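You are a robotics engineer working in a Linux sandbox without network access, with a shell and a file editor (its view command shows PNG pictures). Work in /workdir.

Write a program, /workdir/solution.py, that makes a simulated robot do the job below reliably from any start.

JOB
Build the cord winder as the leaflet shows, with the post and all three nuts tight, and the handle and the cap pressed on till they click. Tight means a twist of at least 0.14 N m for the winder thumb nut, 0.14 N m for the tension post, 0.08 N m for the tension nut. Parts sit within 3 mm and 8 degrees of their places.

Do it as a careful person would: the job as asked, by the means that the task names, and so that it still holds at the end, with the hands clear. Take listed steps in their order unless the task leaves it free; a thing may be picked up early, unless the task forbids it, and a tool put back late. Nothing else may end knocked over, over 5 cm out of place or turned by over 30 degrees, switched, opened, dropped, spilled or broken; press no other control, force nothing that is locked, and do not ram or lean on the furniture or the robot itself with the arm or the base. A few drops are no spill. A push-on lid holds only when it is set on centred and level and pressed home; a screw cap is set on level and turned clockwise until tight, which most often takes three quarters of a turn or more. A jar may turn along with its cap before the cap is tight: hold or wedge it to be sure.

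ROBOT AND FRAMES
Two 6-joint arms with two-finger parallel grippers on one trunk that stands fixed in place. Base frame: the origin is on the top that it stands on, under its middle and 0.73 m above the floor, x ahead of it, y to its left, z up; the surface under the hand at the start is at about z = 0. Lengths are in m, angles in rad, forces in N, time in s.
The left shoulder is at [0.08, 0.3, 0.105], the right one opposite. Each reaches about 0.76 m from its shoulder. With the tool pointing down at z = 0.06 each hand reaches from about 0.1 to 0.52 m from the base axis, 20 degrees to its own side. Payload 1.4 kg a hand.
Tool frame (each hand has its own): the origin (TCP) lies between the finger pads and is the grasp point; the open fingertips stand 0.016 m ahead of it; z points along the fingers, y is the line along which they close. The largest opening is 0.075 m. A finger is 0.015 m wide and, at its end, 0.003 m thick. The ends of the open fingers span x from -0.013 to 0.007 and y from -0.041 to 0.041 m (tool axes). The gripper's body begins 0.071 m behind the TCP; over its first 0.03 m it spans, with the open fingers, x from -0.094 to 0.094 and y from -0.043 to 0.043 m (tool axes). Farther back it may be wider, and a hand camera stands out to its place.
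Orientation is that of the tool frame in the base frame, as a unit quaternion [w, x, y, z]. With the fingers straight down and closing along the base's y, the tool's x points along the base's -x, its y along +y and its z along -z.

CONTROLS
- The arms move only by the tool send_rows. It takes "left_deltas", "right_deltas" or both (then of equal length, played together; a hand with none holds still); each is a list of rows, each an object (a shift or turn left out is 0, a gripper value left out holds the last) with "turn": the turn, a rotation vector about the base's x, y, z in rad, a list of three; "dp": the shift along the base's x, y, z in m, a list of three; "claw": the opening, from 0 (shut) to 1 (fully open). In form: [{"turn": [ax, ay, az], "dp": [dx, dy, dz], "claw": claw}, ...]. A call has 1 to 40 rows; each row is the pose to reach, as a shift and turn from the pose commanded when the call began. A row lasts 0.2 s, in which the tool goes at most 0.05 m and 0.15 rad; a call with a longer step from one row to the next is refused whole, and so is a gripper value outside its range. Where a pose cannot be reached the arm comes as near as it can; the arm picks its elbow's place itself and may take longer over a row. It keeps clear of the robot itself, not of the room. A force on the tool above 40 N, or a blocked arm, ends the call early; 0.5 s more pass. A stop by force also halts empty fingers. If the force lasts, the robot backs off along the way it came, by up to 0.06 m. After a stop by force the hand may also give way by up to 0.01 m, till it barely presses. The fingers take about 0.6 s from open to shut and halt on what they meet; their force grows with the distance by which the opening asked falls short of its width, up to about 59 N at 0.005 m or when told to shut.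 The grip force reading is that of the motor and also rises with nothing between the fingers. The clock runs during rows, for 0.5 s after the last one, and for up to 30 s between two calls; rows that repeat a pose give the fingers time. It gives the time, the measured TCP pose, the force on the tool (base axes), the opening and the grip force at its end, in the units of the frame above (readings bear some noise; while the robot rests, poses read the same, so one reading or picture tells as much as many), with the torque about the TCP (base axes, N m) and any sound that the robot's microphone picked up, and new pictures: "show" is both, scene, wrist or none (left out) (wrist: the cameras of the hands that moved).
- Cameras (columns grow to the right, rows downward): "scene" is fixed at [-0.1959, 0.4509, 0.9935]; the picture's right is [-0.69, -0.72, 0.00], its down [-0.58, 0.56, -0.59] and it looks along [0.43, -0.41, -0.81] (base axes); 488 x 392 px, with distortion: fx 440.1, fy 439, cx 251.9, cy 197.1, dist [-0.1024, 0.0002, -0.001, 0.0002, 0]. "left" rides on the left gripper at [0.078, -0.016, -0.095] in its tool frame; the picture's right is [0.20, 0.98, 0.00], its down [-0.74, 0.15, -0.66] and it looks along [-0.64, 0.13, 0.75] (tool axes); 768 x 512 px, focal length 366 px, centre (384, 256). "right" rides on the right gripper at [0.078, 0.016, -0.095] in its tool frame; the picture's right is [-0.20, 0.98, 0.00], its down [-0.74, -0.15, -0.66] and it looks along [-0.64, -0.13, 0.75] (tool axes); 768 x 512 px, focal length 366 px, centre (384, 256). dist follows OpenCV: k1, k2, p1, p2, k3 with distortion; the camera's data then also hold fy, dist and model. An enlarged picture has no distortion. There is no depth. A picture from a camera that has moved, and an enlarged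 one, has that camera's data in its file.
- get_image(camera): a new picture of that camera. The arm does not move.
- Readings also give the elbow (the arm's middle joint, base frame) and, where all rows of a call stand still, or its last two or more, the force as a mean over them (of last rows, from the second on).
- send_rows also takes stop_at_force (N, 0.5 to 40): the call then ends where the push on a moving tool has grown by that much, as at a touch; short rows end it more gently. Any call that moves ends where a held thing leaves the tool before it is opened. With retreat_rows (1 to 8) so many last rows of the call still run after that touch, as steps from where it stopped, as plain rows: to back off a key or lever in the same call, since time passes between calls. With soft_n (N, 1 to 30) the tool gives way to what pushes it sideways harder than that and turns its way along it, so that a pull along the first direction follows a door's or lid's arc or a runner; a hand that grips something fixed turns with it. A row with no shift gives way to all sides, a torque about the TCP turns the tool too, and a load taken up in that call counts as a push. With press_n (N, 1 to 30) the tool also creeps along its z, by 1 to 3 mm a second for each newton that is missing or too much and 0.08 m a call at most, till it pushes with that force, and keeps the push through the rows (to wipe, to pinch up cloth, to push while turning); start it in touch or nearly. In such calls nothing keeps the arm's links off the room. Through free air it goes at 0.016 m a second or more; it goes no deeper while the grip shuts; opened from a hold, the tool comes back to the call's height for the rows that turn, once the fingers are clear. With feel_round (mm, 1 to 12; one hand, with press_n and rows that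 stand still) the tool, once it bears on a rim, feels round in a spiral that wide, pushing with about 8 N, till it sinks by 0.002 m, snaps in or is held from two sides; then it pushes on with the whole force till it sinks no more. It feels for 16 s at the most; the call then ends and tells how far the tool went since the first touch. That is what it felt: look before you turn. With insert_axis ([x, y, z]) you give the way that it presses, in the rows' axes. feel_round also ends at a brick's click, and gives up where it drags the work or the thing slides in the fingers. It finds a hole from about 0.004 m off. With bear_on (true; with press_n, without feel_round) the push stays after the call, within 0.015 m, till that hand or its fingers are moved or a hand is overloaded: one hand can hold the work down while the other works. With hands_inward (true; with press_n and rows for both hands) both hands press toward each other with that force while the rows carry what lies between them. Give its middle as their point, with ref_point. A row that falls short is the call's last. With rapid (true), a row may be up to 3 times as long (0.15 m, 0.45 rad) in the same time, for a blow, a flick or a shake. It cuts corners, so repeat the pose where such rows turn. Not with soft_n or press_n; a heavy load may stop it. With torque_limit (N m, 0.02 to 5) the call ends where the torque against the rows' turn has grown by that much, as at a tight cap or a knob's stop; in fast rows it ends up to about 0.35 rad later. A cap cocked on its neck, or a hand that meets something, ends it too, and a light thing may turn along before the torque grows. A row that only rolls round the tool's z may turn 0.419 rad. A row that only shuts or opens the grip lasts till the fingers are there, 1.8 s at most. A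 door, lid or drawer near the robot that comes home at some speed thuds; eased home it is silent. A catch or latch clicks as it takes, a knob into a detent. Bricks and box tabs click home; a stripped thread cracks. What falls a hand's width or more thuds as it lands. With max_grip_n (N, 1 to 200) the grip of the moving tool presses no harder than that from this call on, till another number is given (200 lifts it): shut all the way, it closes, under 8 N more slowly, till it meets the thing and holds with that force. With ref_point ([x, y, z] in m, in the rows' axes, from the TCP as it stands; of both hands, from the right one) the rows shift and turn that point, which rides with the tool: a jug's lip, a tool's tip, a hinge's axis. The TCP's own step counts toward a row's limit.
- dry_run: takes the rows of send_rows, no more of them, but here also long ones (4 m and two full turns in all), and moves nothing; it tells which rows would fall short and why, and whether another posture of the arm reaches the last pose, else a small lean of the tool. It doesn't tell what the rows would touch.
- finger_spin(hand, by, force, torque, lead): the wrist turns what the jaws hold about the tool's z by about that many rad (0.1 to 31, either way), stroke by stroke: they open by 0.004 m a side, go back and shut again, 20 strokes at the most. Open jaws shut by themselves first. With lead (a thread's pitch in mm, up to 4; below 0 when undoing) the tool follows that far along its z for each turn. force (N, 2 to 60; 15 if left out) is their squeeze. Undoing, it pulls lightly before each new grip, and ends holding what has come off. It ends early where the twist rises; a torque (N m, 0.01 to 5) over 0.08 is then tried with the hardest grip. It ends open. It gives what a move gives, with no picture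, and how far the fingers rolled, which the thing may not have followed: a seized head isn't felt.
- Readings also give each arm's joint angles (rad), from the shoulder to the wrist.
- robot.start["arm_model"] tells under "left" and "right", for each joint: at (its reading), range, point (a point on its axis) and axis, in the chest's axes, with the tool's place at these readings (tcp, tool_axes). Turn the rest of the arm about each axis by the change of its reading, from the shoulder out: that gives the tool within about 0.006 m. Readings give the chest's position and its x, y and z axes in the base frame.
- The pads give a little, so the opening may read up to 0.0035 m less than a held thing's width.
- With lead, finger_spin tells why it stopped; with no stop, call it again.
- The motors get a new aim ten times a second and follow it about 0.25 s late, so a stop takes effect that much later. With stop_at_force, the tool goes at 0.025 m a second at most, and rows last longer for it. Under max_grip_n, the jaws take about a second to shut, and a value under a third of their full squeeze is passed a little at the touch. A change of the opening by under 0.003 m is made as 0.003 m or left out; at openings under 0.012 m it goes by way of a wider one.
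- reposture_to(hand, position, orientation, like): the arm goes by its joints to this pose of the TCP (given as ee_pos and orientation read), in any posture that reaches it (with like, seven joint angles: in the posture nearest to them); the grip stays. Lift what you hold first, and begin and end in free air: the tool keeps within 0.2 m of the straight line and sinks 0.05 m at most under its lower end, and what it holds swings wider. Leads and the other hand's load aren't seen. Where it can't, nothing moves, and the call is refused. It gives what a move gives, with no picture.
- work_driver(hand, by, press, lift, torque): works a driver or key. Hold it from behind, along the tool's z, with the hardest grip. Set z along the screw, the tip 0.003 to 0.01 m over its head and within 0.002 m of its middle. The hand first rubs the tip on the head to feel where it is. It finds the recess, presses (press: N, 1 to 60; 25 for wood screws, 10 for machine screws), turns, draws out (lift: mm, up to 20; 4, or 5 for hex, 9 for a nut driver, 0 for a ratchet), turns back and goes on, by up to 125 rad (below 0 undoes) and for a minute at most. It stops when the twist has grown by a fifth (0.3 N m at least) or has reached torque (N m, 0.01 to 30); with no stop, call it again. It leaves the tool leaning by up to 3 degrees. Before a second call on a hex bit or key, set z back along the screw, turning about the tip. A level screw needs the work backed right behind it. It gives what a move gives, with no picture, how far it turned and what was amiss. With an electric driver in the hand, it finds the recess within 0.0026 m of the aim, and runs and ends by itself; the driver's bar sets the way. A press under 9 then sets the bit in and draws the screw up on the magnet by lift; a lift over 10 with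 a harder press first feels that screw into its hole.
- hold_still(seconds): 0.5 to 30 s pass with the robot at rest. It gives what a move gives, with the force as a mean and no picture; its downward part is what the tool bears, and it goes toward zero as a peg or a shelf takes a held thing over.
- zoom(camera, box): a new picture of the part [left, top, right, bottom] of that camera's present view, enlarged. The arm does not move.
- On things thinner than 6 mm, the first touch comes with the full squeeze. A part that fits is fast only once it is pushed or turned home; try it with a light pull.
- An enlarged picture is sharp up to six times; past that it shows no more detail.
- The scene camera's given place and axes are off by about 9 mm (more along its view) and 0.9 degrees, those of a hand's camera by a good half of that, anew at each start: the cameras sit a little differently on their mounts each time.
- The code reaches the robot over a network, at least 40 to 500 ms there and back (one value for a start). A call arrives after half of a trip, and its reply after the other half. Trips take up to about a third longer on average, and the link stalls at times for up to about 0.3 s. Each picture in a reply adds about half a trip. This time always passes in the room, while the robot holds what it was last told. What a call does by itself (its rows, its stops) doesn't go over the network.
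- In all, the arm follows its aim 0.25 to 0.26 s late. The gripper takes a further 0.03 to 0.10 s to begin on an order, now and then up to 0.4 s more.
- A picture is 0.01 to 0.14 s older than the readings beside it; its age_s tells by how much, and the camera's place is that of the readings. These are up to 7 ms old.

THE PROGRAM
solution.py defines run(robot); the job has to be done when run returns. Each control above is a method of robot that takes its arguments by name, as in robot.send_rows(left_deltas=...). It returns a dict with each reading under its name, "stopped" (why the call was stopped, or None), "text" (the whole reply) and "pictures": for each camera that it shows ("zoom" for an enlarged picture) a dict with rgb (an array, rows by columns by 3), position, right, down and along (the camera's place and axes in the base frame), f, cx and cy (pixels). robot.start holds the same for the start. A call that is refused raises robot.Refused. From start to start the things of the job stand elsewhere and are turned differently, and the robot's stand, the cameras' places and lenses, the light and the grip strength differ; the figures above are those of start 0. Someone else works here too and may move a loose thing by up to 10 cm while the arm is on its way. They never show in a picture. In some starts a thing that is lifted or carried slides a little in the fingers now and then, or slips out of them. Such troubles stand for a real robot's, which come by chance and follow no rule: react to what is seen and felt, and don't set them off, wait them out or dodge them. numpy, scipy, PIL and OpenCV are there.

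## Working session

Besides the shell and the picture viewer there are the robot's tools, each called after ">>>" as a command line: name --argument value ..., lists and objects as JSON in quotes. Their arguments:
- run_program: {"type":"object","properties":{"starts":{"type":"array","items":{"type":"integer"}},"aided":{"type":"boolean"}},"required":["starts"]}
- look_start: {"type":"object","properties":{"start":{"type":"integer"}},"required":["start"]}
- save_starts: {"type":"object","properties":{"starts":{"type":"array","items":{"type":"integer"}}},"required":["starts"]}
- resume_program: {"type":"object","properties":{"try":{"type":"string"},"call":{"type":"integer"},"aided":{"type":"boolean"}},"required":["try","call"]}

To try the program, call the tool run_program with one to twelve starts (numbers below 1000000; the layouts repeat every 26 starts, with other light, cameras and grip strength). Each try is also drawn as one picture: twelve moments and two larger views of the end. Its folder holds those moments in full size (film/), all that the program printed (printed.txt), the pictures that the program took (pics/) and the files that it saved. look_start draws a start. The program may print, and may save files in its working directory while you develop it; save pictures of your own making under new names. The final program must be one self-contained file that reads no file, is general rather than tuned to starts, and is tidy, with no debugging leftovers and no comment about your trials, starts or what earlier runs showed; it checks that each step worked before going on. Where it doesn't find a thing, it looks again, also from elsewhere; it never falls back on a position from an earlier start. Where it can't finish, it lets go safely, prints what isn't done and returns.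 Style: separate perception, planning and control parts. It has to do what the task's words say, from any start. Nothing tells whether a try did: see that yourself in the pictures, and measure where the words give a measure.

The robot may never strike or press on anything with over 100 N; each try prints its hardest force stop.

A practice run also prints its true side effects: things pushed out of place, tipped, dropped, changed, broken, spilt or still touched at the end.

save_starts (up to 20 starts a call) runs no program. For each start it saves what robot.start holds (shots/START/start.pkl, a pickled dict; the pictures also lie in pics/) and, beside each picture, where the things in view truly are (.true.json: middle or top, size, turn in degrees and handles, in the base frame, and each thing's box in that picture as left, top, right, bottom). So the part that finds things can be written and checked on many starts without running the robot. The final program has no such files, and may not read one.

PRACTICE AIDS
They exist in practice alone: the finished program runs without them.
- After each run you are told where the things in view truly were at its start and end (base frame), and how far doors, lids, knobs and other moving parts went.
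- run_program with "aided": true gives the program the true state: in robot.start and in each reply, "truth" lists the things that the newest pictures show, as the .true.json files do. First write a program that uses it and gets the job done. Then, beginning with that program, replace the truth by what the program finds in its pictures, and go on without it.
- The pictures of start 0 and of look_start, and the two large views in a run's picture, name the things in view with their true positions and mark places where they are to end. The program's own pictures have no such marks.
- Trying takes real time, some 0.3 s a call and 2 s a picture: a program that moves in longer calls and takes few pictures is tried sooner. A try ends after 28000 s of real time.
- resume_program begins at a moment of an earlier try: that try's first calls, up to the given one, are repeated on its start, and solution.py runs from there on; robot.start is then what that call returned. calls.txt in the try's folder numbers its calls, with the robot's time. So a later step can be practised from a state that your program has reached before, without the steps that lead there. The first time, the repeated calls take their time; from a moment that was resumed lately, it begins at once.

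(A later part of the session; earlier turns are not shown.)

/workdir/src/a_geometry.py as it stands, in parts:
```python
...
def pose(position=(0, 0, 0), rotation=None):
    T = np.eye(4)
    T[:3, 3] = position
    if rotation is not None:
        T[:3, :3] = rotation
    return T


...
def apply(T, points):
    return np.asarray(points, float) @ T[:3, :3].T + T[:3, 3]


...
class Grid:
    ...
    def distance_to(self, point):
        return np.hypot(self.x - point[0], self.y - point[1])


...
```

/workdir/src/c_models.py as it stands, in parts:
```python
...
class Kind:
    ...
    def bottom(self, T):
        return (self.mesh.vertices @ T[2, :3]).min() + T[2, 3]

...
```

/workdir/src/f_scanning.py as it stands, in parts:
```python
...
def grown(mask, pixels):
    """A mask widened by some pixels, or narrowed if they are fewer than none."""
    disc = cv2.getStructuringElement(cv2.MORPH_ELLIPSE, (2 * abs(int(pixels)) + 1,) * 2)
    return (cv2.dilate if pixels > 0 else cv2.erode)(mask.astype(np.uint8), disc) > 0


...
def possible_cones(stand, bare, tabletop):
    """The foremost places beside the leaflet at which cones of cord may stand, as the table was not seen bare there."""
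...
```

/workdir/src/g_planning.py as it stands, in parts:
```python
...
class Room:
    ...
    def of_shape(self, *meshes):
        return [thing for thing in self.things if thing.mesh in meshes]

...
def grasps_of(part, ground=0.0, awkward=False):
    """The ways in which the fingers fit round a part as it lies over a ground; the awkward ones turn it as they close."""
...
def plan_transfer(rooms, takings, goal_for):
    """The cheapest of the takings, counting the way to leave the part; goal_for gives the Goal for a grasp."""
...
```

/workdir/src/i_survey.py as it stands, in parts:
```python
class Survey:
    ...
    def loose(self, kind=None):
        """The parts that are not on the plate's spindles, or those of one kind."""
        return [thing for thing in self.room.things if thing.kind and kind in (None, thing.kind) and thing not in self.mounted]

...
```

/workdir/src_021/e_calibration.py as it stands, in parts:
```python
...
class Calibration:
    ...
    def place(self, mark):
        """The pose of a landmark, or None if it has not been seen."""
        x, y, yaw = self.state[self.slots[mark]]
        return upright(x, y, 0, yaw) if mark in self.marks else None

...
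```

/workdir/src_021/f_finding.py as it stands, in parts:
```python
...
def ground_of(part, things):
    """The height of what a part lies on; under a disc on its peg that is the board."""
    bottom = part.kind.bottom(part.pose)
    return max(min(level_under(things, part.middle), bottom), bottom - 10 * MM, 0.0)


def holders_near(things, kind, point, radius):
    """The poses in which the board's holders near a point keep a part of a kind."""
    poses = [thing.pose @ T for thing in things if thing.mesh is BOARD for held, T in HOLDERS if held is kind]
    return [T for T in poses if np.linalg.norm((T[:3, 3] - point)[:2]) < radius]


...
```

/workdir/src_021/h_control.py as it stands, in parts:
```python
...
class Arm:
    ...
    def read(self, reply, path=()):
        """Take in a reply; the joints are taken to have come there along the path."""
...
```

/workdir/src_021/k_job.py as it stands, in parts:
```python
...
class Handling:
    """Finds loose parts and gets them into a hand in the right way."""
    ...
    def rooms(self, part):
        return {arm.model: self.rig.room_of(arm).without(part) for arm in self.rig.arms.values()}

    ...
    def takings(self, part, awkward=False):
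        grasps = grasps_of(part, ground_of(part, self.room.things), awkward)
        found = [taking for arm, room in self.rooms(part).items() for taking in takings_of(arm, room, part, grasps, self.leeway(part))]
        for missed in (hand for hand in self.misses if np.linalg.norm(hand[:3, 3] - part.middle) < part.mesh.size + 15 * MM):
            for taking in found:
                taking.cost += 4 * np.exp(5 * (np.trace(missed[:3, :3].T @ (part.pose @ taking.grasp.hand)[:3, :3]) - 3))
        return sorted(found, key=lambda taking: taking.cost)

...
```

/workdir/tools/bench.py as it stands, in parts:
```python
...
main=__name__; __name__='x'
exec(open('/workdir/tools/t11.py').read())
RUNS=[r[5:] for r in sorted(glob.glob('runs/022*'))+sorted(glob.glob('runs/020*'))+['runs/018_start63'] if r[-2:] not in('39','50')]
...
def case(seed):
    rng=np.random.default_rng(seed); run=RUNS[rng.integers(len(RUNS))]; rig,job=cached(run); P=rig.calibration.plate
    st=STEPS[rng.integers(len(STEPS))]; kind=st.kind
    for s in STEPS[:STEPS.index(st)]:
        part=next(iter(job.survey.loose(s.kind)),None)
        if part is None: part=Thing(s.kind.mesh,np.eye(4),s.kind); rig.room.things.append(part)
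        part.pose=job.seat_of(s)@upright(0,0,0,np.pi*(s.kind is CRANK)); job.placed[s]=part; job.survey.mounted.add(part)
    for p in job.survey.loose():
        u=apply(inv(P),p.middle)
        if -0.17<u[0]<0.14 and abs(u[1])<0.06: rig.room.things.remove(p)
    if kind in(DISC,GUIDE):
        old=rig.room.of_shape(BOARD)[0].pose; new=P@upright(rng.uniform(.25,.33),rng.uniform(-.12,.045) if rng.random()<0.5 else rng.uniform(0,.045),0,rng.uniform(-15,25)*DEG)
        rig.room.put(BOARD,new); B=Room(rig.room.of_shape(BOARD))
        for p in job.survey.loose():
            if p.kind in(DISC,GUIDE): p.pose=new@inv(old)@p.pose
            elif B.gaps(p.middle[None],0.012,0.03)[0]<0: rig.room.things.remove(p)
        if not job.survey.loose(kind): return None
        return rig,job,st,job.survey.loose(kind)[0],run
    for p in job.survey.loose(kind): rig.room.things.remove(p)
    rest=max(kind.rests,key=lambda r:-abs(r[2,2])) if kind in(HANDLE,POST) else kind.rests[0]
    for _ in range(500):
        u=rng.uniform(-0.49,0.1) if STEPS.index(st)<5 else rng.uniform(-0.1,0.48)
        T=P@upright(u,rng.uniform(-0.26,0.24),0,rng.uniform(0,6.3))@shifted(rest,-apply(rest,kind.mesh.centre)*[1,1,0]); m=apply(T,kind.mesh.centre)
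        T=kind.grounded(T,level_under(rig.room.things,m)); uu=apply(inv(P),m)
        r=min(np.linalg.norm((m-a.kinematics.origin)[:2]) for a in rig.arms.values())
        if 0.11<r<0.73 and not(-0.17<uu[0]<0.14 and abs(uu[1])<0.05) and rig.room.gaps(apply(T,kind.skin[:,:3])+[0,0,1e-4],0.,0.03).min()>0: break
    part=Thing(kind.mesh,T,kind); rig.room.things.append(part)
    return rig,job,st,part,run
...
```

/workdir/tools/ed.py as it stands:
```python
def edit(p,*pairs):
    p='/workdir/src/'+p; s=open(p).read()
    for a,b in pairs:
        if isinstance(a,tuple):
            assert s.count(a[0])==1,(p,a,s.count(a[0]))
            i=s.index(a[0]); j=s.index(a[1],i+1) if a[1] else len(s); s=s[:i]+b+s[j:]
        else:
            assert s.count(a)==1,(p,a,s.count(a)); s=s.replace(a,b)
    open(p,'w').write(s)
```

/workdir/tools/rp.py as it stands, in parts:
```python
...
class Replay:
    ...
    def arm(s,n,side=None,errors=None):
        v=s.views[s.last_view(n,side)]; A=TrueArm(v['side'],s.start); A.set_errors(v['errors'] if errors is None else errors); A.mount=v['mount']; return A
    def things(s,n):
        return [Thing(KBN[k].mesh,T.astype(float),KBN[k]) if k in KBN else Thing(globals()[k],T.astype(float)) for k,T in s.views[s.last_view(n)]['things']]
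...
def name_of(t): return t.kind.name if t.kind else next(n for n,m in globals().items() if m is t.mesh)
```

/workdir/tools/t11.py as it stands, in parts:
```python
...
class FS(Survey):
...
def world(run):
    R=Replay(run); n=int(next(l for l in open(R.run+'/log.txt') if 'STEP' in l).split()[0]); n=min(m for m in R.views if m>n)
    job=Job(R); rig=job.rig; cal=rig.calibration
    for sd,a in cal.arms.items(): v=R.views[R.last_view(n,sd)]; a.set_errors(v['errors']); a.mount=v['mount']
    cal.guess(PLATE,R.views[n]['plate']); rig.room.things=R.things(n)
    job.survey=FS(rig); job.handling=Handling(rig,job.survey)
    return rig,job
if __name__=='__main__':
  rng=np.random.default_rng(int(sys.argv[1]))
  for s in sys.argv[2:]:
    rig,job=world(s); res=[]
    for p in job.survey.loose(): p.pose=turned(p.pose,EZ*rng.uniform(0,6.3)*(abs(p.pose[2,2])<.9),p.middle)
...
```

```bash
cd /workdir && cat > /tmp/d1.py <<'E'
import sys; sys.argv=['x']; __name__='y'
exec(open('/workdir/tools/bench.py').read())
P=builtins.print
for seed in (21,42):
    rig,job,st,part,run=case(seed)
    for part in job.survey.loose(DISC):
        g=ground_of(part,rig.room.things); P(seed,np.round(part.pose[:3,3]*1e3,1),part.pose[2,2],'ground',g*1e3,'bottom',DISC.bottom(part.pose)*1e3, 'board',rig.room.of_shape(BOARD)[0].pose[2,3]*1e3)
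        G=grasps_of(part,g); T=job.handling.takings(part); P(len(G),len(T), sorted({round(t.grasp.lean/DEG) for t in T}))
        for s in STEPS[11:13]:
            P('  ',s.name,plan_transfer(job.handling.rooms(part),T,functools.partial(job.goal_of,s))[0])
        t=T[0]; P('  tip z in part',apply(t.grasp.hand,FINGER_TIP)[:,2]*1e3)
E
python /tmp/d1.py; grep -n "def ground_of" -A12 src/*.py; grep -n "def level_under" -A10 src/*.py;  grep -n "def holders_near" -A8 src/*.py
```

```text
21 [ 269.2 -435.8   17.2] 0.9999999999999999 ground 12.0 bottom 17.199999999999996 board 0.0
456 203 [0, 8, 16, 24, 30, 32, 33, 36, 37, 40, 41, 45]
   lower tension disc 1.7231472188898673
   upper tension disc inf
  tip z in part [-3.7 -3.7]
42 [ 526.3 -253.5   17.2] 1.0 ground 12.0 bottom 17.2 board 0.0
456 106 [0, 8, 16, 24, 30, 32, 33, 36, 37, 40, 41, 45]
   lower tension disc 2.2503393570639236
   upper tension disc inf
  tip z in part [-2.  -3.7]
src/f_finding.py:195:def ground_of(part, things):
src/f_finding.py-196-    """The height of what a part lies on; under a disc on its peg that is the board."""
src/f_finding.py-197-    bottom = part.kind.bottom(part.pose)
src/f_finding.py-198-    return max(min(level_under(things, part.middle), bottom), bottom - 10 * MM, 0.0)
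src/f_finding.py-199-
src/f_finding.py-200-
src/f_finding.py-201-def holders_near(things, kind, point, radius):
src/f_finding.py-202-    """The poses in which the board's holders near a point keep a part of a kind."""
src/f_finding.py-203-    poses = [thing.pose @ T for thing in things if thing.mesh is BOARD for held, T in HOLDERS if held is kind]
src/f_finding.py-204-    return [T for T in poses if np.linalg.norm((T[:3, 3] - point)[:2]) < radius]
src/f_finding.py-205-
src/f_finding.py-206-
src/f_finding.py-207-def along_sight(view, T, point, rise):
src/f_finding.py:186:def level_under(things, point):
src/f_finding.py-187-    """The height of the plate or the board at a point, or else of the table."""
src/f_finding.py-188-    for mesh, top in ((PLATE, PLATE_TOP), (BOARD, BOARD_TOP)):
src/f_finding.py-189-        for thing in things:
src/f_finding.py-190-            if thing.mesh is mesh and mesh.distance(apply(inv(thing.pose), [[*point[:2], 5 * MM]]))[0] < 0:
src/f_finding.py-191-                return top * MM
src/f_finding.py-192-    return 0.0
src/f_finding.py-193-
src/f_finding.py-194-
src/f_finding.py-195-def ground_of(part, things):
src/f_finding.py-196-    """The height of what a part lies on; under a disc on its peg that is the board."""
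src/f_finding.py:201:def holders_near(things, kind, point, radius):
src/f_finding.py-202-    """The poses in which the board's holders near a point keep a part of a kind."""
src/f_finding.py-203-    poses = [thing.pose @ T for thing in things if thing.mesh is BOARD for held, T in HOLDERS if held is kind]
src/f_finding.py-204-    return [T for T in poses if np.linalg.norm((T[:3, 3] - point)[:2]) < radius]
src/f_finding.py-205-
src/f_finding.py-206-
src/f_finding.py-207-def along_sight(view, T, point, rise):
src/f_finding.py-208-    """T moved along the line of sight through a point till it lies higher by rise."""
src/f_finding.py-209-    sight = point - view.camera[:3, 3]
```

```bash
cd /workdir && python - <<'E'
s=open('tools/bench.py').read()
s=s.replace("part=next(iter(job.survey.loose(s.kind)),None)","part=min(job.survey.loose(s.kind),key=lambda p:-p.pose[2,2]*s.place[2,2],default=None)")
s=s.replace("return rig,job,st,job.survey.loose(kind)[0],run","return rig,job,st,min(job.survey.loose(kind),key=lambda p:-p.pose[2,2]*st.place[2,2]),run")
open('tools/bench.py','w').write(s)
E
cat > /tmp/d1.py <<'E'
import sys; sys.argv=['x']; __name__='y'
exec(open('/workdir/tools/bench.py').read())
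P=builtins.print
rig,job=world('022_start39')
for t in rig.room.things: P(name_of(t),np.round(t.pose[:3,3]*1e3,1),round(t.pose[2,2],2))
for part in job.survey.loose(DISC):
        g=ground_of(part,rig.room.things); P(np.round(part.pose[:3,3]*1e3,1),part.pose[2,2],'ground',g*1e3,'bottom',DISC.bottom(part.pose)*1e3, 'board',rig.room.of_shape(BOARD)[0].pose[2,3]*1e3)
        G=grasps_of(part,g); T=job.handling.takings(part); P(len(G),len(T), sorted({round(t.grasp.lean/DEG) for t in T}))
        for s in STEPS[11:13]:
            P('  ',s.name,plan_transfer(job.handling.rooms(part),T,functools.partial(job.goal_of,s))[0])
E
python /tmp/d1.py
```

```text
POLE [0. 0. 0.] 1.0
SHOULDER [  60. -300.    0.] 1.0
SHOULDER [ 60. 300.   0.] 1.0
LEAFLET [409.8  -8.2   1.5] 0.5
BEHIND_LEAFLET [444.  82.   0.] 1.0
idler gear [ 127.2 -134.7    0. ] 1.0
tension disc [ 472.3 -368.7   29. ] -1.0
tension disc [ 423.4 -326.2   23. ] -0.9
thumb nut [419.8 -66.5  -0.1] 1.0
tension post [ 388.3 -139.    22.9] -0.0
crank handle [-8.3 89.7  9.4] 0.0
reel core [ 566.  -286.9   12. ] 1.0
cord guide [ 595.7 -322.    12.5] 1.0
thumb nut [ 588.4 -421.4   -0. ] 1.0
drive flange [ 278.  -211.5   -0.2] 1.0
top flange [ 757.3 -261.    -0.3] 1.0
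tension nut [ 530.4 -135.5   -0.4] 1.0
idler cap [451.1 -36.3   0.6] 1.0
tension spring [ 735.2 -339.3    0. ] 1.0
reel pinion [364.1 -11.9   0. ] 1.0
PLATE [355.8 -97.5   0. ] 1.0
BOARD [ 490.2 -330.4    0. ] 1.0
CONE [-47.2 380.4   0. ] 1.0
CONE [ 33.5 339.1   0. ] 1.0
CONE [ 49.1 295.8   0. ] 1.0
CONE [839.5  39.1   0. ] 1.0
CONE [817.4 -75.5   0. ] 1.0
CONE [836.1 -82.6   0. ] 1.0
CONE [861.9 -71.    0. ] 1.0
CONE [891.2 -50.    0. ] 1.0
CONE [915.3 -43.1   0. ] 1.0
CONE [934.  -50.2   0. ] 1.0
CONE [949.1 -66.6   0. ] 1.0
CONE [ 948.3 -125.1    0. ] 1.0
CONE [ 967.  -132.2    0. ] 1.0
CONE [ 985.7 -139.3    0. ] 1.0
CONE [1004.4 -146.4    0. ] 1.0
CONE [1023.1 -153.5    0. ] 1.0
CONE [1041.8 -160.5    0. ] 1.0
CONE [1060.6 -167.6    0. ] 1.0
CONE [1079.3 -174.7    0. ] 1.0
CONE [1098.  -181.8    0. ] 1.0
crank wheel [164.9 141.5   0.1] 1.0
[ 472.3 -368.7   29. ] -0.9998754858970642 ground 14.13079510540498 bottom 24.13079510540498 board 0.0
456 161 [128, 135, 139, 140, 143, 144, 147, 148, 150, 156, 164, 172, 180]
   lower tension disc inf
   upper tension disc 0.8327444696659563
[ 423.4 -326.2   23. ] -0.8978769183158875 ground 12.0 bottom 14.836542014128602 board 0.0
190 94 [124, 128, 130, 135, 139, 140, 143, 144, 147, 148, 150, 156, 164, 172, 180]
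   lower tension disc inf
   upper tension disc 0.9734676843760813
```

```bash
cd /workdir && cat src/i_rig.py src/i_survey.py
```

```text
# ======================================================================================
# Control: getting about and looking
# ======================================================================================

class Rig:
    """Both arms in the room. One of them works at a time, while the other is parked."""

    NARROW = 15 * MM
    # Joint angles of the right arm, mirrored for the left one.
    PARKED = np.array([0, -0.45, 0.4, -0.1, 0, 0])
    FIRST_VIEWS = np.array([[0.3, -0.2, -0.1, -0.1, 0.6, -1.9], [0.75, -0.55, 0.45, -0.1, 0, 0],
                            [1.05, -0.4, 0.2, -0.15, -0.6, 1.9], [0.55, -0.35, 0.1, -0.15, -0.8, 1.9]])

    def __init__(self, robot):
        self.calibration = Calibration(robot.start)
        self.arms = {side: Arm(robot, model) for side, model in self.calibration.arms.items()}
        self.arms["left"].other, self.arms["right"].other = self.arms["right"], self.arms["left"]
        shoulders = [Thing(SHOULDER, upright(*arm.kinematics.origin[:2])) for arm in self.arms.values()]
        self.room = Room(TRUNK.things + shoulders)
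        self.postures = {side: random_postures(arm.model) for side, arm in self.arms.items()}
        self.working, self.hold, self.troubled, self.last_view = None, None, False, {}

    @staticmethod
    def sided(arm, q):
        return q * (1 if arm.side == "right" else np.array([-1, 1, 1, 1, -1, -1]))

    def nearest(self, point):
        return min(self.arms.values(), key=lambda arm: np.linalg.norm(arm.kinematics.origin - point))

    def room_of(self, arm):
        """The room with the other arm parked in it."""
        return Room([*self.room.things, Thing(FOLDED_ARM, upright(*arm.other.kinematics.origin[:2]))])

    def body(self, arm, gap=0.0, load=None, without=()):
        return Body(arm.model, self.room_of(arm).without(*without), max(gap, arm.gap), load)

    def use(self, arm):
        if self.working not in (None, arm):
            self.park(self.working)
        self.working = arm

    def park(self, arm):
        """Fold an arm up, before it swings if the room is still unknown; if it is adrift, the robot ends that move."""
        if not self.room.of_shape(LEAFLET):
            self.travel(arm, np.r_[arm.q[0], self.PARKED[1:]])
        self.travel(arm, self.sided(arm, self.PARKED + [0.2 * arm.adrift, 0, 0, -0.1 * arm.adrift, 0, 0]))
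        if arm.adrift:
            arm.reposture(self.PARKED)
        self.working = None

    def travel(self, arm, q, gap=None, load=None, without=()):
        """Go to joint angles by a free route, setting the fingers to a gap on the way."""
        route = self.body(arm, gap or 0.0, load, without).route(arm.q, q)
        if route is None:
            raise Trouble(f"there is no free way for the {arm.side} arm")
        arm.move(route, claw=gap)

    def look(self, arm):
        self.last_view[arm.side] = view = arm.view()
        DEV.view(self, view)  #DEV
        return view

    def listen(self):
        for arm in self.arms.values():
            arm.heard = ""

    def clicked(self):
        """Whether something has clicked since the robot began to listen."""
        return any(word in arm.heard for arm in self.arms.values() for word in ("snap", "click"))

    def first_views(self, arm, yaw):
        """Look over the middle of the table from near the shoulder, turned by a yaw."""
        views = []
        self.use(arm)
        for q, gap in zip(self.sided(arm, self.FIRST_VIEWS + [yaw, 0, 0, 0, 0, 0]), (30 * MM, self.NARROW, FULL_OPENING, self.NARROW)):
            route = first_reachable(self.body(arm, gap), arm.q, q[None])
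            if route:
                arm.move(route, claw=gap)
                views.append(self.look(arm))
        return views

    def get_bearings(self):
        """Find the plate, the leaflet, the board and the arms' errors. Gives the leaflet's stand and the views taken."""
        views, stand = [], None
        for arm in self.arms.values():
            own = []
            for yaw in (0, 0.3, -0.3, 0.6):
                own += self.first_views(arm, yaw)
                arm.model.mount, support = fit_mount(own[-4:]) if own else (arm.model.mount, 0.0)
                waiting = own if support > 0.35 else []
                for _ in range(2):
                    waiting = [view for view in waiting if not sight_mark(self.calibration, view, PLATE)]
                if stand is None and own:
                    stand = find_leaflet(views + own)
                    if stand is not None:
                        self.put_leaflet(stand)
                        self.room.put(TALL_THINGS, stand)
                        self.room.put(LOW_THINGS, np.eye(4))
                if support > 0.35 and stand is not None and self.calibration.plate is not None:
                    break
            else:
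                raise Trouble(f"the {arm.side} camera does not show its fingers, the plate and the leaflet")
            self.room.put(PLATE, self.calibration.plate)
            views += own + self.calibrate(arm, PLATE, 6)
        self.calibration.anchor()
        stand = next(T for T in (find_leaflet(views[::2]), stand) if T is not None)
        self.put_leaflet(stand)
        self.room.put(PLATE, self.calibration.plate)
        self.room.put(TALL_THINGS)
        return stand, views

    def put_leaflet(self, stand):
        self.room.put(LEAFLET, stand @ LEAFLET_FACE)
        self.room.put(BEHIND_LEAFLET, stand)

    def calibrate(self, arm, mark, count):
        """Look at the plate or the board from the postures that tell most about the arm."""
        postures, views = self.postures[arm.side], []
        low, high = mark.vertices.min(0), mark.vertices.max(0)
        outline = apply(self.calibration.place(mark), lattice(*np.linspace(0.93 * low[:2], 0.93 * high[:2], 4).T, [BOARD_TOP * MM]))
        quality = sharpness(self.last_view[arm.side], postures, outline)
        worth = np.sqrt(np.minimum(quality, 1.3).mean(1)) * ((quality > 0).mean(1) > 0.7)
        choice = np.argsort(-worth * np.random.default_rng(2).uniform(0.7, 1, len(worth)))[:min(300, (worth > 0).sum())]
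        self.use(arm)
        choice = choice[self.body(arm).clearance(postures[choice]) > Body.MARGIN + 4 * MM][:80]
        for _ in range(min(count, len(choice))):
            choice = np.array(sorted(choice, key=lambda i: -worth[i] * self.calibration.gain(arm.side, postures[i], mark)))
            route = first_reachable(self.body(arm), arm.q, postures[choice])
            if route is None:
                break
            arm.move(route)
            choice = choice[np.abs(postures[choice] - route[-1]).max(1) > 0.01]
            views.append(self.look(arm))
            self.sight_marks(views[-1])
        return views

    def look_at(self, point, radius, avoid=(), axis=None):
        """Bring a camera near a point, looking from none of the directions to avoid. Gives its arm and the view."""
        def remoteness(arm):
            distance = np.linalg.norm((arm.kinematics.origin - point)[:2])
            return max(distance, 0.45) - 0.01 * (arm is self.working) + 0.001 * distance

        for arm in sorted(self.arms.values(), key=remoteness):
            body = self.body(arm, self.NARROW)
            route = first_reachable(body, arm.q, viewing_postures(body, arm.q, point, radius, avoid, axis))
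            if route:
                self.use(arm)
                arm.move(route, claw=self.NARROW)
                return arm, self.look(arm)
        raise OutOfSight("no camera can be brought near enough")

    def sight_marks(self, view):
        """Improve the calibration with what a view shows of the plate and the board."""
        for mark in (PLATE, BOARD)[:len(self.calibration.marks)]:
            sight_mark(self.calibration, view, mark, [thing for thing in self.room.things if thing.kind])
            self.room.put(mark, self.calibration.place(mark))

    def height_doubt(self, view, point):
        """How far off the view may be in the height of a point."""
        up = view.camera[2, :3]
        return 1.5 * np.sqrt(up @ self.calibration.doubt(view, point)[:3, :3] @ up) + 0.5 * MM

    def misplacement(self, view, load=()):
        """The motion that takes things on the plate from where they are to where this view shows them."""
        plate, back = self.calibration.plate, inv(view.camera)
        near = [thing for thing in (*self.room.things, *load) if thing.kind and np.linalg.norm(thing.middle - plate[:3, 3]) < 0.22]
        fit = fit_in_view(view, PLATE, plate, 9 * self.calibration.doubt(view, plate[:3, 3]), (7, 5, 3, 2, 2),
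                          others=[(thing.mesh, back @ thing.pose) for thing in near], count=1000)
        if fit.support < 0.4:
            return np.eye(4)
        self.calibration.add(view, fit, PLATE)
        return view.camera @ fit.pose @ inv(plate)


class Survey:
    """Keeps the things in the room in step with what the cameras show, and searches for missing parts."""

    POINTS = lattice(np.arange(-0.15, 0.85, 0.03), np.arange(-0.9, 0.8, 0.03), [5 * MM])

    def __init__(self, rig, stand, views):
        self.rig, self.room, self.stand = rig, rig.room, stand
        self.bare = self.tabletop = np.zeros(SEARCH_GRID.shape, bool)
        self.mounted, self.riddles, self.last_known, self.just_gone, self.doubted = set(), [], {}, set(), None
        for view in views:
            self.chart(Scan(view))
        self.seek_board(views)

    def loose(self, kind=None):
        """The parts that are not on the plate's spindles, or those of one kind."""
        return [thing for thing in self.room.things if thing.kind and kind in (None, thing.kind) and thing not in self.mounted]

    def missing(self):
        known = [thing.kind for thing in self.room.things if thing is not self.doubted]
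        return {kind for kind in KIT if known.count(kind) < KIT.count(kind)}

    def forget(self, part):
        self.last_known[part.kind] = part.middle
        self.just_gone.add(part.kind)
        self.mounted.discard(part)
        if part in self.room.things:
            self.room.things.remove(part)

    def lost_near(self, kind, point):
        """Whether a part of a kind is missing that was last known to be over a point."""
        return kind in self.missing() and kind in self.last_known and np.linalg.norm((self.last_known[kind] - point)[:2]) < 15 * MM

    def seek_board(self, views):
        place = None if self.room.of_shape(BOARD) else find_board(views)
        if place is not None:
            self.room.put(BOARD, place)
            self.rig.calibration.guess(BOARD, place)

    def chart(self, scan):
        """Note where the table is bare, and from that how far it reaches and where the cones stand."""
        near = SEARCH_GRID.distance_to(scan.view.camera[:3, 3]) < 1.6 * scan.view.camera[2, 3]
        self.bare = self.bare | grown(scan.view.from_above(scan.table.astype(np.float32), SEARCH_GRID) > 0.9, -1) & near
        if grown(self.bare, -2).any():
            self.tabletop = tabletop_of(self.bare)
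            self.room.put(CONE, *possible_cones(self.stand, grown(self.bare, 1), self.tabletop))

    def notice(self, arm, view):
        """Forget the parts that a view shows to be gone, and find those that are missing. Gives the scan."""
        self.seek_board([view])
        self.rig.sight_marks(view)
        scan = Scan(view)
        self.chart(scan)
        for part in self.loose():
            if scan.lacks(part, self.rig.room_of(arm).without(part).things):
                DEV.say('  gone', part.kind.name, part.middle * 1e3)  #DEV
                self.forget(part)
        if self.missing():
            scan.compare(self.rig.room_of(arm).things, self.tabletop)
        blobs = blobs_of(scan.strange)
        while blobs and self.missing():
            blob = blobs.pop(0) & scan.strange
            part = self.identify(arm, scan, blob)
            if part:
                self.admit(part)
                scan.explain(part)
                blobs[:0] = blobs_of(grown(grown(blob & scan.strange, -2), 2))
        return scan

    def identify(self, arm, scan, blob):
        """The part that a patch of a view shows, or None; a patch that may be a missing part is kept as a riddle."""
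        view, leads = scan.view, scan.leads(blob)
        wanted = {kind: point for kind, point in leads.items() if kind in self.missing() and self.may_hold_part(point[None])[0]}
        if not wanted:
            return None
        point = np.mean(list(leads.values()), axis=0)
        direction = unit(view.camera[:3, 3] - point)
        if scan.distance(point) < 0.5 and direction[2] > 0.45:
            radius = max(np.linalg.norm(at - point) + 1.3 * kind.mesh.size for kind, at in leads.items()) + 10 * MM
            picture = arm.enlarged(view, point, radius)
            whole = not (grown(blob, 3) & scan.hand).any() and view.picture.contains(view.pixels(point), 30)
            for guesses, choice in [(resting_guesses, leads), (leaning_guesses, wanted)][:1 + whole]:
                for part, support in likely_parts(view, picture, choice, self.room.things, guesses):
                    DEV.found(scan, part, guesses, self.is_new(part))  #DEV
                    if scan.bears_out(part, support) and self.is_new(part):
                        return part
        DEV.say('  riddle', point * 1e3, [k.name.split()[-1] for k in wanted], int(blob.sum() / (scan.scale(point) * MM) ** 2))  #DEV
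        self.riddles.append((point, set(wanted), direction))
        return None

    def is_new(self, part):
        """Whether a part is neither known already nor stuck in something else."""
        others = Room(thing for thing in self.room.things if thing.kind or thing.mesh in (TRUNK_FOOT, SHOULDER))
        known = any(np.linalg.norm(other.middle - part.middle) < 0.9 * part.mesh.size for other in self.loose(part.kind))
        return not known and not others.fills(part)

    def admit(self, part):
        """Take in a part that has been found; smaller ones that would be stuck in it were mistaken."""
        for other in self.loose():
            if other.mesh.size < part.mesh.size and Room([part]).fills(other):
                self.forget(other)
        self.room.things.append(part)

    def may_hold_part(self, points):
        """Which of the points lie on the open table and within reach."""
        reach = np.min([np.linalg.norm(points - arm.kinematics.origin, axis=1) for arm in self.rig.arms.values()], 0)
        tall = Room(self.room.of_shape(SHOULDER, TRUNK_FOOT, LEAFLET, BEHIND_LEAFLET))
        return (reach < 0.8) & (tall.gaps(points, 0.0, MM) > 0) & grown(self.tabletop, 20)[SEARCH_GRID.index(points)]

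    def outlooks(self, arm):
        """High postures over the table, and how well each of them shows each of the survey's points."""
        q = self.rig.postures[arm.side][:3000]
        hands = arm.model.hand(q)[:, :3, 3]
        q = q[self.tabletop[SEARCH_GRID.index(hands)] & (hands[:, 2] > 0.11)]
        shown = [np.clip(sharpness(self.rig.last_view[arm.side], batch, self.POINTS) * 4 - 2.7, 0, 1).astype(np.float16)
                 for batch in np.array_split(q, 30)]
        return q, np.vstack(shown)

    def interest(self, near):
        """How likely a missing part is at each of the survey's points."""
        cells = SEARCH_GRID.index(self.POINTS)
        likely = np.where(self.tabletop[cells], np.where(grown(self.bare, -1)[cells], 0.15, 1.0), 0.3)
        if near is not None:
            likely = 0.01 * likely + 2 * np.exp(-(np.linalg.norm((self.POINTS - near)[:, :2], axis=1) / 0.11) ** 2)
        return self.may_hold_part(self.POINTS) * likely

    def look_about(self, outlooks, interest):
        """Take the view that shows most of what is of interest, and lose interest in what it showed."""
        gains = {arm: shown.astype(np.float32) @ interest * (1.3 if arm is self.rig.working else 1) for arm, (_, shown) in outlooks.items()}
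        for arm in sorted(gains, key=lambda arm: -gains[arm].max(initial=0)):
            q, shown = outlooks[arm]
            route = first_reachable(self.rig.body(arm, Rig.NARROW), arm.q, q[np.argsort(-gains[arm])[:400]])
            if route:
                self.rig.use(arm)
                arm.move(route, claw=Rig.NARROW)
                scan = self.notice(arm, self.rig.look(arm))
                plain = scan.view.from_above(np.float32(~scan.hidden(self.rig.room_of(arm).things)), SEARCH_GRID)
                interest *= 1 - shown[np.abs(q - route[-1]).sum(1).argmin()] * (0.3 + 0.6 * plain[SEARCH_GRID.index(self.POINTS)])
                return

    def solve_riddle(self, kinds, visited):
        """Look closely at the patch that was most often taken for one of the kinds. Tells whether there was one."""
        def beside(point, riddles):
            return [riddle for riddle in riddles if np.linalg.norm((riddle[0] - point)[:2]) < 25 * MM]

        riddles = [riddle for riddle in self.riddles if riddle[1] & kinds and len(beside(riddle[0], visited)) < 2
                   and not any(part.kind in riddle[1] and np.linalg.norm(part.middle - riddle[0]) < part.mesh.size for part in self.loose())]
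        if not riddles:
            return False
        point = max(riddles, key=lambda riddle: min(len(beside(riddle[0], riddles)), 4) - 5 * len(beside(riddle[0], visited)))[0]
        self.riddles = [riddle for riddle in self.riddles if np.linalg.norm((riddle[0] - point)[:2]) >= 25 * MM]
        avoid = [direction for _, _, direction in beside(point, visited)]
        try:
            arm, view = self.rig.look_at(point, 45 * MM, avoid)
        except OutOfSight:
            return False
        visited.append((point, kinds, unit(view.camera[:3, 3] - point)))
        self.notice(arm, view)
        return True

    def search(self, kinds, near=None, views=30):
        """Look about till none of the kinds is missing, beginning near a point if one is given."""
        outlooks = {arm: self.outlooks(arm) for arm in self.rig.arms.values()}
        interest, visited = self.interest(near), []
        for count in range(views):
            wanted = set(kinds) & self.missing()
            if not wanted:
                break
            DEV.say(' search', count, [k.name.split()[-1] for k in wanted], 'interest %.1f' % interest.sum())  #DEV
            if count < (6 if near is None else 0) or count % 3 == 2 or not self.solve_riddle(wanted, visited):
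                self.look_about(outlooks, interest)

    def track_down(self):
        """Search near where they were for the parts that have lately gone."""
        while self.just_gone:
            kind = self.just_gone.pop()
            if kind in self.missing():
                self.search([kind], self.last_known[kind], 9)

    def question(self, part):
        """Search for one more part of the same kind; if there is one, the first was mistaken."""
        self.doubted = part
        try:
            self.search([part.kind], views=14)
        finally:
            self.doubted = None
        if sum(thing.kind is part.kind for thing in self.room.things) > KIT.count(part.kind):
            self.forget(part)

    def inspect(self, part):
        """Look closely at a loose part to learn just how it lies. Tells whether it is there."""
        kind, poll, avoid = part.kind, Poll(part.kind), []
        for _ in range(4):
            lying = kind.blind and abs(part.pose[2, 2]) < 0.5
            try:
                arm, view = self.rig.look_at(part.middle, part.mesh.size, avoid, part.pose[:3, 2] if lying else None)
            except OutOfSight:
                break
            avoid.append(unit(view.camera[:3, 3] - part.middle))
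            self.notice(arm, view)
            if part not in self.room.things:
                return False
            picture, others = arm.enlarged(view, part.middle, part.mesh.size + 16 * MM), self.room.without(part).things
            fits = search_part(view, picture, kind, part.middle, 16 * MM, others)
            if not fits or fits[0].support < 0.45 or at_rest(view, kind, view.camera @ fits[0].pose, others) is None:
                fits += search_part(view, picture, kind, part.middle, 12 * MM, others, leaning_guesses)
            fits = sorted((fit for fit in fits if fit.visible > 0.5), key=lambda fit: -fit.evidence)
            unsure = fits and kind.blind and abs(bore_contrast(picture, kind, fits[0].pose)[1]) < 0.3
            poll.add(view, fits, 0.1 if unsure else 1.0)
            DEV.inspected(view, part, fits, poll)  #DEV
            if poll.votes:
                part.pose, lead = poll.result()
                if lead > 0.12:
                    return True
        if sum(weight for _, weight in poll.votes) < 0.15:
            self.forget(part)
        return part in self.room.things
```

```bash
cd /workdir && cat src/f_scanning.py; ls runs/022_start39 runs/022_start39/pics | head -40
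```

```text
# ======================================================================================
# Perception: what lies on the table
# ======================================================================================

def grown(mask, pixels):
    """A mask widened by some pixels, or narrowed if they are fewer than none."""
    disc = cv2.getStructuringElement(cv2.MORPH_ELLIPSE, (2 * abs(int(pixels)) + 1,) * 2)
    return (cv2.dilate if pixels > 0 else cv2.erode)(mask.astype(np.uint8), disc) > 0


def tones_against_table(view):
    """A view's tones less those of the table; the grey fingers tell what the table looks like in this light."""
    tones = view.picture.tones()
    fingers = grown(view.picture.paint(np.zeros(tones.shape[:2], np.uint8), *view.hand_parts[0]), -4)
    table, samples = np.median(tones[fingers], axis=0) + np.float32([0.74, 0.12, 0.28]), tones[::6, ::6].reshape(-1, 3)
    for reach in (0.1, 0.06):
        near = samples[np.linalg.norm((samples - table) * [0.2, 1, 1], axis=1) < reach]
        table = np.median(near, axis=0) if len(near) > 200 else table
    return tones - table


def even_ground(tones, region, tone, leeway):
    """Where in a region the tones are those of a ground that changes only slowly about a tone."""
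    def near(reference, reach):
        away = tones - reference
        return region & (np.hypot(away[..., 1], away[..., 2]) < reach * leeway) & (away[..., 0] > -0.7) & (away[..., 0] < 0.6)

    weights = near(tone, 1.4).astype(np.float32)[..., None]
    sums = cv2.blur(np.concatenate([tones * weights, weights], -1), (81, 81))
    return near((sums[..., :3] + 0.02 * tone) / (sums[..., 3:] + 0.02), 1.0)


@functools.lru_cache(2)
def face_and_features(mesh):
    """The top face of the plate or the board, and what stands on it."""
    slab, *features = mesh.solids
    return Mesh(np.concatenate([slab[2:] - [0, 0, 0.1], slab[2:]])[[1, 0, 2, 3]]), Mesh(*features, *[LETTERING] * (mesh is PLATE))


class Scan:
    """A wide view, taken apart into bare ground, known things and what is strange."""

    def __init__(self, view):
        self.view, self.tones = view, tones_against_table(view)
        self.hand = view.hand_mask(view.picture, 7)
        slopes = sum(cv2.Sobel(self.tones, cv2.CV_32F, *order, scale=1 / 8) ** 2 for order in ((1, 0), (0, 1))).sum(-1)
        self.sharp = slopes > 0.035 ** 2 + 12 * np.median(slopes[::4, ::4])
        self.table = grown(grown(even_ground(self.tones, ~self.hand, np.zeros(3, np.float32), 0.07) & ~self.sharp, -3), 3)
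        self.known = self.strange = np.zeros_like(self.hand)
        self.colours = {}

    def outline(self, mesh, T):
        return self.view.picture.paint(np.zeros(self.hand.shape, np.uint8), mesh, inv(self.view.camera) @ T) > 0

    def coloured(self, kind):
        """Where the picture has the colour of a kind of part."""
        if kind.tone.tobytes() not in self.colours:
            hues, hue = self.tones[..., 1:], kind.tone[1:]
            away = hues - np.clip(hues @ hue / (hue @ hue), 1, 1.3)[..., None] * hue
            alike = np.hypot(away[..., 0], away[..., 1]) < 0.09 + 0.3 * np.linalg.norm(hue)
            self.colours[kind.tone.tobytes()] = alike & (np.abs(self.tones[..., 0] - kind.tone[0]) < 0.6) & ~self.table
        return self.colours[kind.tone.tobytes()]

    def scale(self, point):
        """Pixels to a metre at a point."""
        return self.view.picture.f / max(apply(inv(self.view.camera), point)[2], 0.05)

    def bare_on(self, fixture):
        """Where the plate or the board shows as it is, with nothing on it."""
        margin = 2 + 2.5 * MM * self.scale(fixture.middle)
        face, features = (self.outline(mesh, fixture.pose) for mesh in face_and_features(fixture.mesh))
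        inside = grown(face, -margin) & ~grown(features, margin) & ~self.hand
        rest = grown(self.outline(fixture.mesh, fixture.pose), margin) & ~inside
        if inside.sum() < 200:
            return rest
        tone = np.median(self.tones[inside], axis=0)
        hues, hue = self.tones[..., 1:], tone[1:]
        away = hues - np.clip(hues @ hue / (hue @ hue), 0, 1)[..., None] * hue
        return even_ground(self.tones, inside, tone, 0.1) & ~self.sharp | rest & (np.hypot(away[..., 0], away[..., 1]) < 0.13)

    def hidden(self, things):
        """What the hand, its arm and the tall fixtures hide."""
        mask = self.outline(UPPER_ARM, self.view.arm.links(self.view.q)[1])
        for thing in things:
            if thing.mesh in (SHOULDER, TRUNK_FOOT, POLE, LEAFLET, CONE, FOLDED_ARM):
                mask |= self.outline(thing.mesh, thing.pose)
        return grown(mask, 6) | self.hand

    def explain(self, part):
        """Strike a part off what is strange."""
        self.known = self.known | grown(self.outline(part.mesh, part.pose), 3 + 3.5 * MM * self.scale(part.middle))
        self.strange = self.strange & ~self.known

    def compare(self, things, tabletop):
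        """Mark as strange what none of the things explains; tabletop holds the search grid's cells on the table."""
        for thing in things:
            if thing.kind:
                self.explain(thing)
            elif thing.mesh in (PLATE, BOARD):
                self.known = self.known | self.bare_on(thing)
        ground = self.view.on_level(np.indices(self.hand.shape[::-1]).T, 5 * MM)
        strange = tabletop[SEARCH_GRID.index(ground)] & ~self.table & ~self.hidden(things) & ~self.known
        self.strange = grown(grown(grown(strange, 2), -4), 2)

    def plain(self, part, things):
        """Where a part is not hidden by the hand or by another thing."""
        covers = [self.outline(mesh, self.view.camera @ T) for mesh, T in hiding(self.view, things, part.middle, part.mesh.size)
                  if mesh not in (PLATE, BOARD) and np.linalg.norm(apply(T, mesh.centre)) < self.distance(part.middle) + 20 * MM]
        return ~self.hand & ~np.any(covers, axis=0)

    def distance(self, point):
        return np.linalg.norm(point - self.view.camera[:3, 3])

    def lacks(self, part, things):
        """Whether the place of a part is in plain view and has nothing of its colour."""
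        if self.distance(part.middle) > 0.5 or not self.view.picture.contains(self.view.pixels(part.middle), 25):
            return False
        place = grown(self.outline(part.mesh, part.pose), 6 * MM * self.scale(part.middle))
        plain = place & self.plain(part, things) & ~self.hidden(things)
        return plain.sum() > 0.8 * place.sum() and (plain & self.coloured(part.kind)).sum() < 0.03 * place.sum()

    def has_colour(self, part, things):
        """Whether what can be seen of a fitted part has its colour."""
        inside = self.outline(part.mesh, part.pose) & self.plain(part, [thing for thing in things if thing.middle[2] > part.middle[2]])
        DEV.say('  colour', inside.sum(), self.coloured(part.kind)[inside].mean() if inside.any() else 0)  #DEV
        return inside.any() and self.coloured(part.kind)[inside].mean() > 0.25

    def leads(self, blob):
        """The kinds of part that a patch of the picture may show, each with the point at which to look for it."""
        found = {}
        for kind in dict.fromkeys(KIT):
            piece = (blob & self.coloured(kind)).astype(np.float32)
            left, top, width, height = cv2.boundingRect(piece.astype(np.uint8))
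            scale = self.scale(self.view.on_level([left + width / 2, top + height / 2], 10 * MM))
            if piece.sum() > (0.12 * kind.mesh.size ** 2 + 10e-6) * scale ** 2 and max(width, height) < 0.17 * scale:
                pixel = cv2.minMaxLoc(cv2.stackBlur(piece, (2 * int(1.3 * kind.mesh.size * scale) + 1,) * 2))[3]
                found[kind] = self.view.on_level(pixel, 5 * MM + kind.mesh.centre[2] / 2)
        return found

    def bears_out(self, part, support):
        """Whether a fitted part fills a patch of its own colour that ends at its outline and is strange enough."""
        inside, scale = self.outline(part.mesh, part.pose) & ~self.hand, self.scale(part.middle)
        around = grown(inside, 4 + 5 * MM * scale) & ~grown(inside, 2 + 1.5 * MM * scale)
        coloured = self.coloured(part.kind)
        if not inside.any():
            return False
        DEV.share = np.array([coloured[inside].mean(), self.strange[inside].mean(), (coloured & ~self.known)[around].mean()])  #DEV
        needed = (0.15 if support > 0.5 else 0.3) if part.kind in (HANDLE, CORE, POST) else 0.55
        return coloured[inside].mean() > 0.4 and self.strange[inside].mean() > needed and (coloured & ~self.known)[around].mean() < 0.3


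def blobs_of(mask):
    """The connected patches of a mask, the largest first."""
    count, labels, stats, _ = cv2.connectedComponentsWithStats(mask.astype(np.uint8))
    return [labels == i for i in sorted(range(1, count), key=lambda i: -stats[i, cv2.CC_STAT_AREA])[:30]]


def tabletop_of(bare):
    """The cells of the search grid that lie on the table, from those that were seen bare."""
    patches = blobs_of(grown(grown(bare, -2), 2))
    cells = np.argwhere(np.any([patch for patch in patches if patch.sum() > 0.2 * patches[0].sum()], axis=0))
    hull = cv2.convexHull(cells[:, ::-1].astype(np.int32))
    return grown(cv2.fillConvexPoly(np.zeros(bare.shape, np.uint8), hull, 1), -2)


def possible_cones(stand, bare, tabletop):
    """The foremost places beside the leaflet at which cones of cord may stand, as the table was not seen bare there."""
    covered = (ndimage.distance_transform_edt(~bare) * SEARCH_GRID.pitch > 41 * MM) & grown(tabletop, 30)
    cones = []
    for x in np.r_[-625:-264:30, 265:720:20]:
        points = apply(stand, lattice([x], np.arange(-15, 110, 5), [0]) * MM)
        cones += [upright(*point[:2]) for point in points[covered[SEARCH_GRID.index(points)]][:1]]
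    return cones


def likely_parts(view, picture, leads, things, guesses):
    """Of the kinds that the leads name, the parts that fit an enlarged picture and their supports, the likeliest first."""
    fits = [(fit, kind) for kind, point in leads.items()
            for fit in search_part(view, picture, kind, point, 9 * MM + 0.4 * kind.mesh.size, things, guesses)[:1]
            if fit.support > kind.clarity + 0.05 * (guesses is leaning_guesses) and fit.visible > 0.7]
    fits.sort(key=lambda item: -item[0].evidence)
    DEV.fits = {kind: fit for fit, kind in fits}  #DEV
    return [(Thing(kind.mesh, view.camera @ fit.pose, kind), fit.support) for fit, kind in fits]


class Poll:
    """How a part lies, as several views tell it."""

    def __init__(self, kind):
        self.kind, self.votes = kind, []

    def alike(self, a, b):
        agreement = a[:3, 2] @ b[:3, 2]
        return (abs(agreement) if self.kind.reversible else agreement) > 0.95 and (self.kind is not CRANK or a[:3, 0] @ b[:3, 0] > 0.95)

    def add(self, view, fits, weight):
        fresh = []
        for fit in fits:
            T = view.camera @ fit.pose
            if fit.support > 0.33 and not any(self.alike(T, other) for other, _ in fresh):
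                fresh.append((T, weight * (fit.support - 0.27) * max(fit.evidence, 0) / max(fits[0].evidence, 1e-9)))
        self.votes += fresh

    def result(self):
        """The likeliest pose, and by how much it leads."""
        totals = [sum(weight for other, weight in self.votes if self.alike(T, other)) + 1e-3 * own for T, own in self.votes]
        best = self.votes[int(np.argmax(totals))][0]
        rivals = [total for (T, _), total in zip(self.votes, totals) if not self.alike(T, best)]
        return best @ self.kind.flip if self.kind.reversible and best[2, 2] < 0 else best, max(totals) - max(rivals, default=0.0)
runs/022_start39:
calls.txt
film
film.png
log.pkl
log.txt
pics
printed.txt
solution.py

runs/022_start39/pics:
000_left.json
000_left.png
000_right.json
000_right.png
000_scene.json
000_scene.png
008_right.json
008_right.png
011_right.json
011_right.png
014_right.json
014_right.png
016_right.json
016_right.png
019_right.json
019_right.png
022_right.json
022_right.png
027_right.json
027_right.png
029_right.json
029_right.png
033_right.json
033_right.png
036_right.json
036_right.png
040_left.json
040_left.png
044_left.json
```

```bash
cd /workdir && python - <<'E'
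exec(open('/workdir/tools/ed.py').read())
edit('i_survey.py',("""            self.room.put(CONE, *possible_cones(self.stand, grown(self.bare, 1), self.tabletop))
""","""            under_arms = np.any([SEARCH_GRID.distance_to(arm.kinematics.origin) < 0.16 for arm in self.rig.arms.values()], axis=0)
            self.room.put(CONE, *possible_cones(self.stand, grown(self.bare, 1) | under_arms, self.tabletop))
"""))
s=open('tools/t11.py').read()
s=s.replace("rig.room.things=R.things(n)\n","rig.room.things=TRUNK.things+[t for t in R.things(n) if t.mesh is not POLE and t.mesh is not TRUNK_FOOT and not(t.mesh is CONE and min(np.linalg.norm((t.middle-a.kinematics.origin)[:2]) for a in rig.arms.values())<0.2)]\n")
s=s.replace("    job.survey=FS(rig); job.handling=Handling(rig,job.survey)\n","""    job.survey=FS(rig); job.handling=Handling(rig,job.survey)
    for p in job.survey.loose():
        if p.kind in(DISC,GUIDE):
            h=holders_near(rig.room.things,p.kind,p.middle,45*MM if p.kind is GUIDE else 25*MM)
            if h: p.pose=h[0]
""")
open('tools/t11.py','w').write(s)
E
grep -n "class Grid" -A28 src/*.py | cut -d- -f3- | head -40
(time python tools/t11.py 0 022_start39 022_start42 ) 2>&1 | cut -c1-260 | tail -30 &
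(time python tools/t11.py 0 022_start49 022_start50 ) 2>&1 | cut -c1-260 | tail -30; wait
```

```text
src/a_geometry.py:169:class Grid:
    """Square cells over the robot's surroundings; rows run along x and columns along y."""

    def __init__(self, pitch):
        self.pitch, self.corner = pitch, np.array([-0.4, -1.05])
        self.shape = (round(1.35 / pitch), round(2.1 / pitch))
        self.x, self.y = (self.corner[:, None, None] + np.indices(self.shape) * pitch).astype(np.float32)

    def index(self, points):
        cells = np.round((np.asarray(points)[..., :2] - self.corner) / self.pitch).astype(int)
        return np.clip(cells[..., 0], 0, self.shape[0] - 1), np.clip(cells[..., 1], 0, self.shape[1] - 1)

    def distance_to(self, point):
        return np.hypot(self.x - point[0], self.y - point[1])


class Kinematics:
    """One arm as the robot reads it. Joints: yaw, shoulder, elbow, pitch, swing, roll; all zero with the tool down."""

    AXES = np.array([EZ, EY, EY, EY, EX, EZ])
    POINTS = np.array([[0, 0, 0], [0.02, 0, 0], [0.02, 0, 0.264], [0.265, 0, 0.324],
                       [0.265, 0, 0.25], [0.265, 0, 0.25]])
    TWISTS = np.array([twist(axis, point) for axis, point in zip(AXES, POINTS)])
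    TOOL = pose([0.221, 0, 0.0837], np.diag([-1.0, 1.0, -1.0]))
    ZERO = np.array([0, 0, 1, 1, 1, 0]) * np.pi / 2
    REAL_JOINTS, STRETCHED = [0, 1, 3, 4, 5, 6], -1.19
    # The robot keeps these spheres of the tool's frame (x, y, z, radius) off the axis under the shoulder.
    GUARD = np.array([(-27, 0, -40, 128), (76, 15, -94, 90), (76, -15, -94, 90), (-38, 0, -66, 136)]) * MM

022_start49   reel pinion (2s): aside thumb nut R 8 | 3.2 (R, 16)
  tension post (2s): 11.4 (R, 114) lay | 6.9 (R, 45)
  tension spring (33s): inf None | FAIL the tension spring cannot be taken as it lies
  tension nut (2s): inf None | shove tension nut R [-43.  12.   0.] 50.0 | 7.4 (R, 41)
022_start50   reel pinion (3s): aside tension post R 90 | 3.2 (R, 16)
  cord guide (0s): inf None | FAIL the cord guide cannot be taken as it lies

real	0m54.244s
user	0m53.512s
sys	0m0.240s
022_start39   reel pinion (2s): aside tension post R 90 | 3.3 (R, 16)
  crank handle (3s): 12.9 (R, 97) lay | 7.3 (R, 54)
  top flange (19s): inf None | shove top flange R [-42.  74.   0.] 54.0 | inf None | shove top flange R [-74. -42.   0.] 50.0 | 4.4 (R, 32)
  tension post (6s): 9.4 (R, 90) lay | 6.9 (R, 45)
  tension spring (4s): inf None | aside cord guide R 52 | inf None | shove tension spring R [-82. -22.   0.] 54.0 | 4.9 (R, 37)
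022_start42   crank handle (3s): 9.8 (R, 82) lay | 6.9 (L, 45)
  top flange (50s): inf None | FAIL the top flange cannot be taken as it lies
  tension post (2s): 11.0 (R, 106) lay | 7.0 (R, 45)

real	1m41.406s
user	1m40.514s
sys	0m0.375s
```

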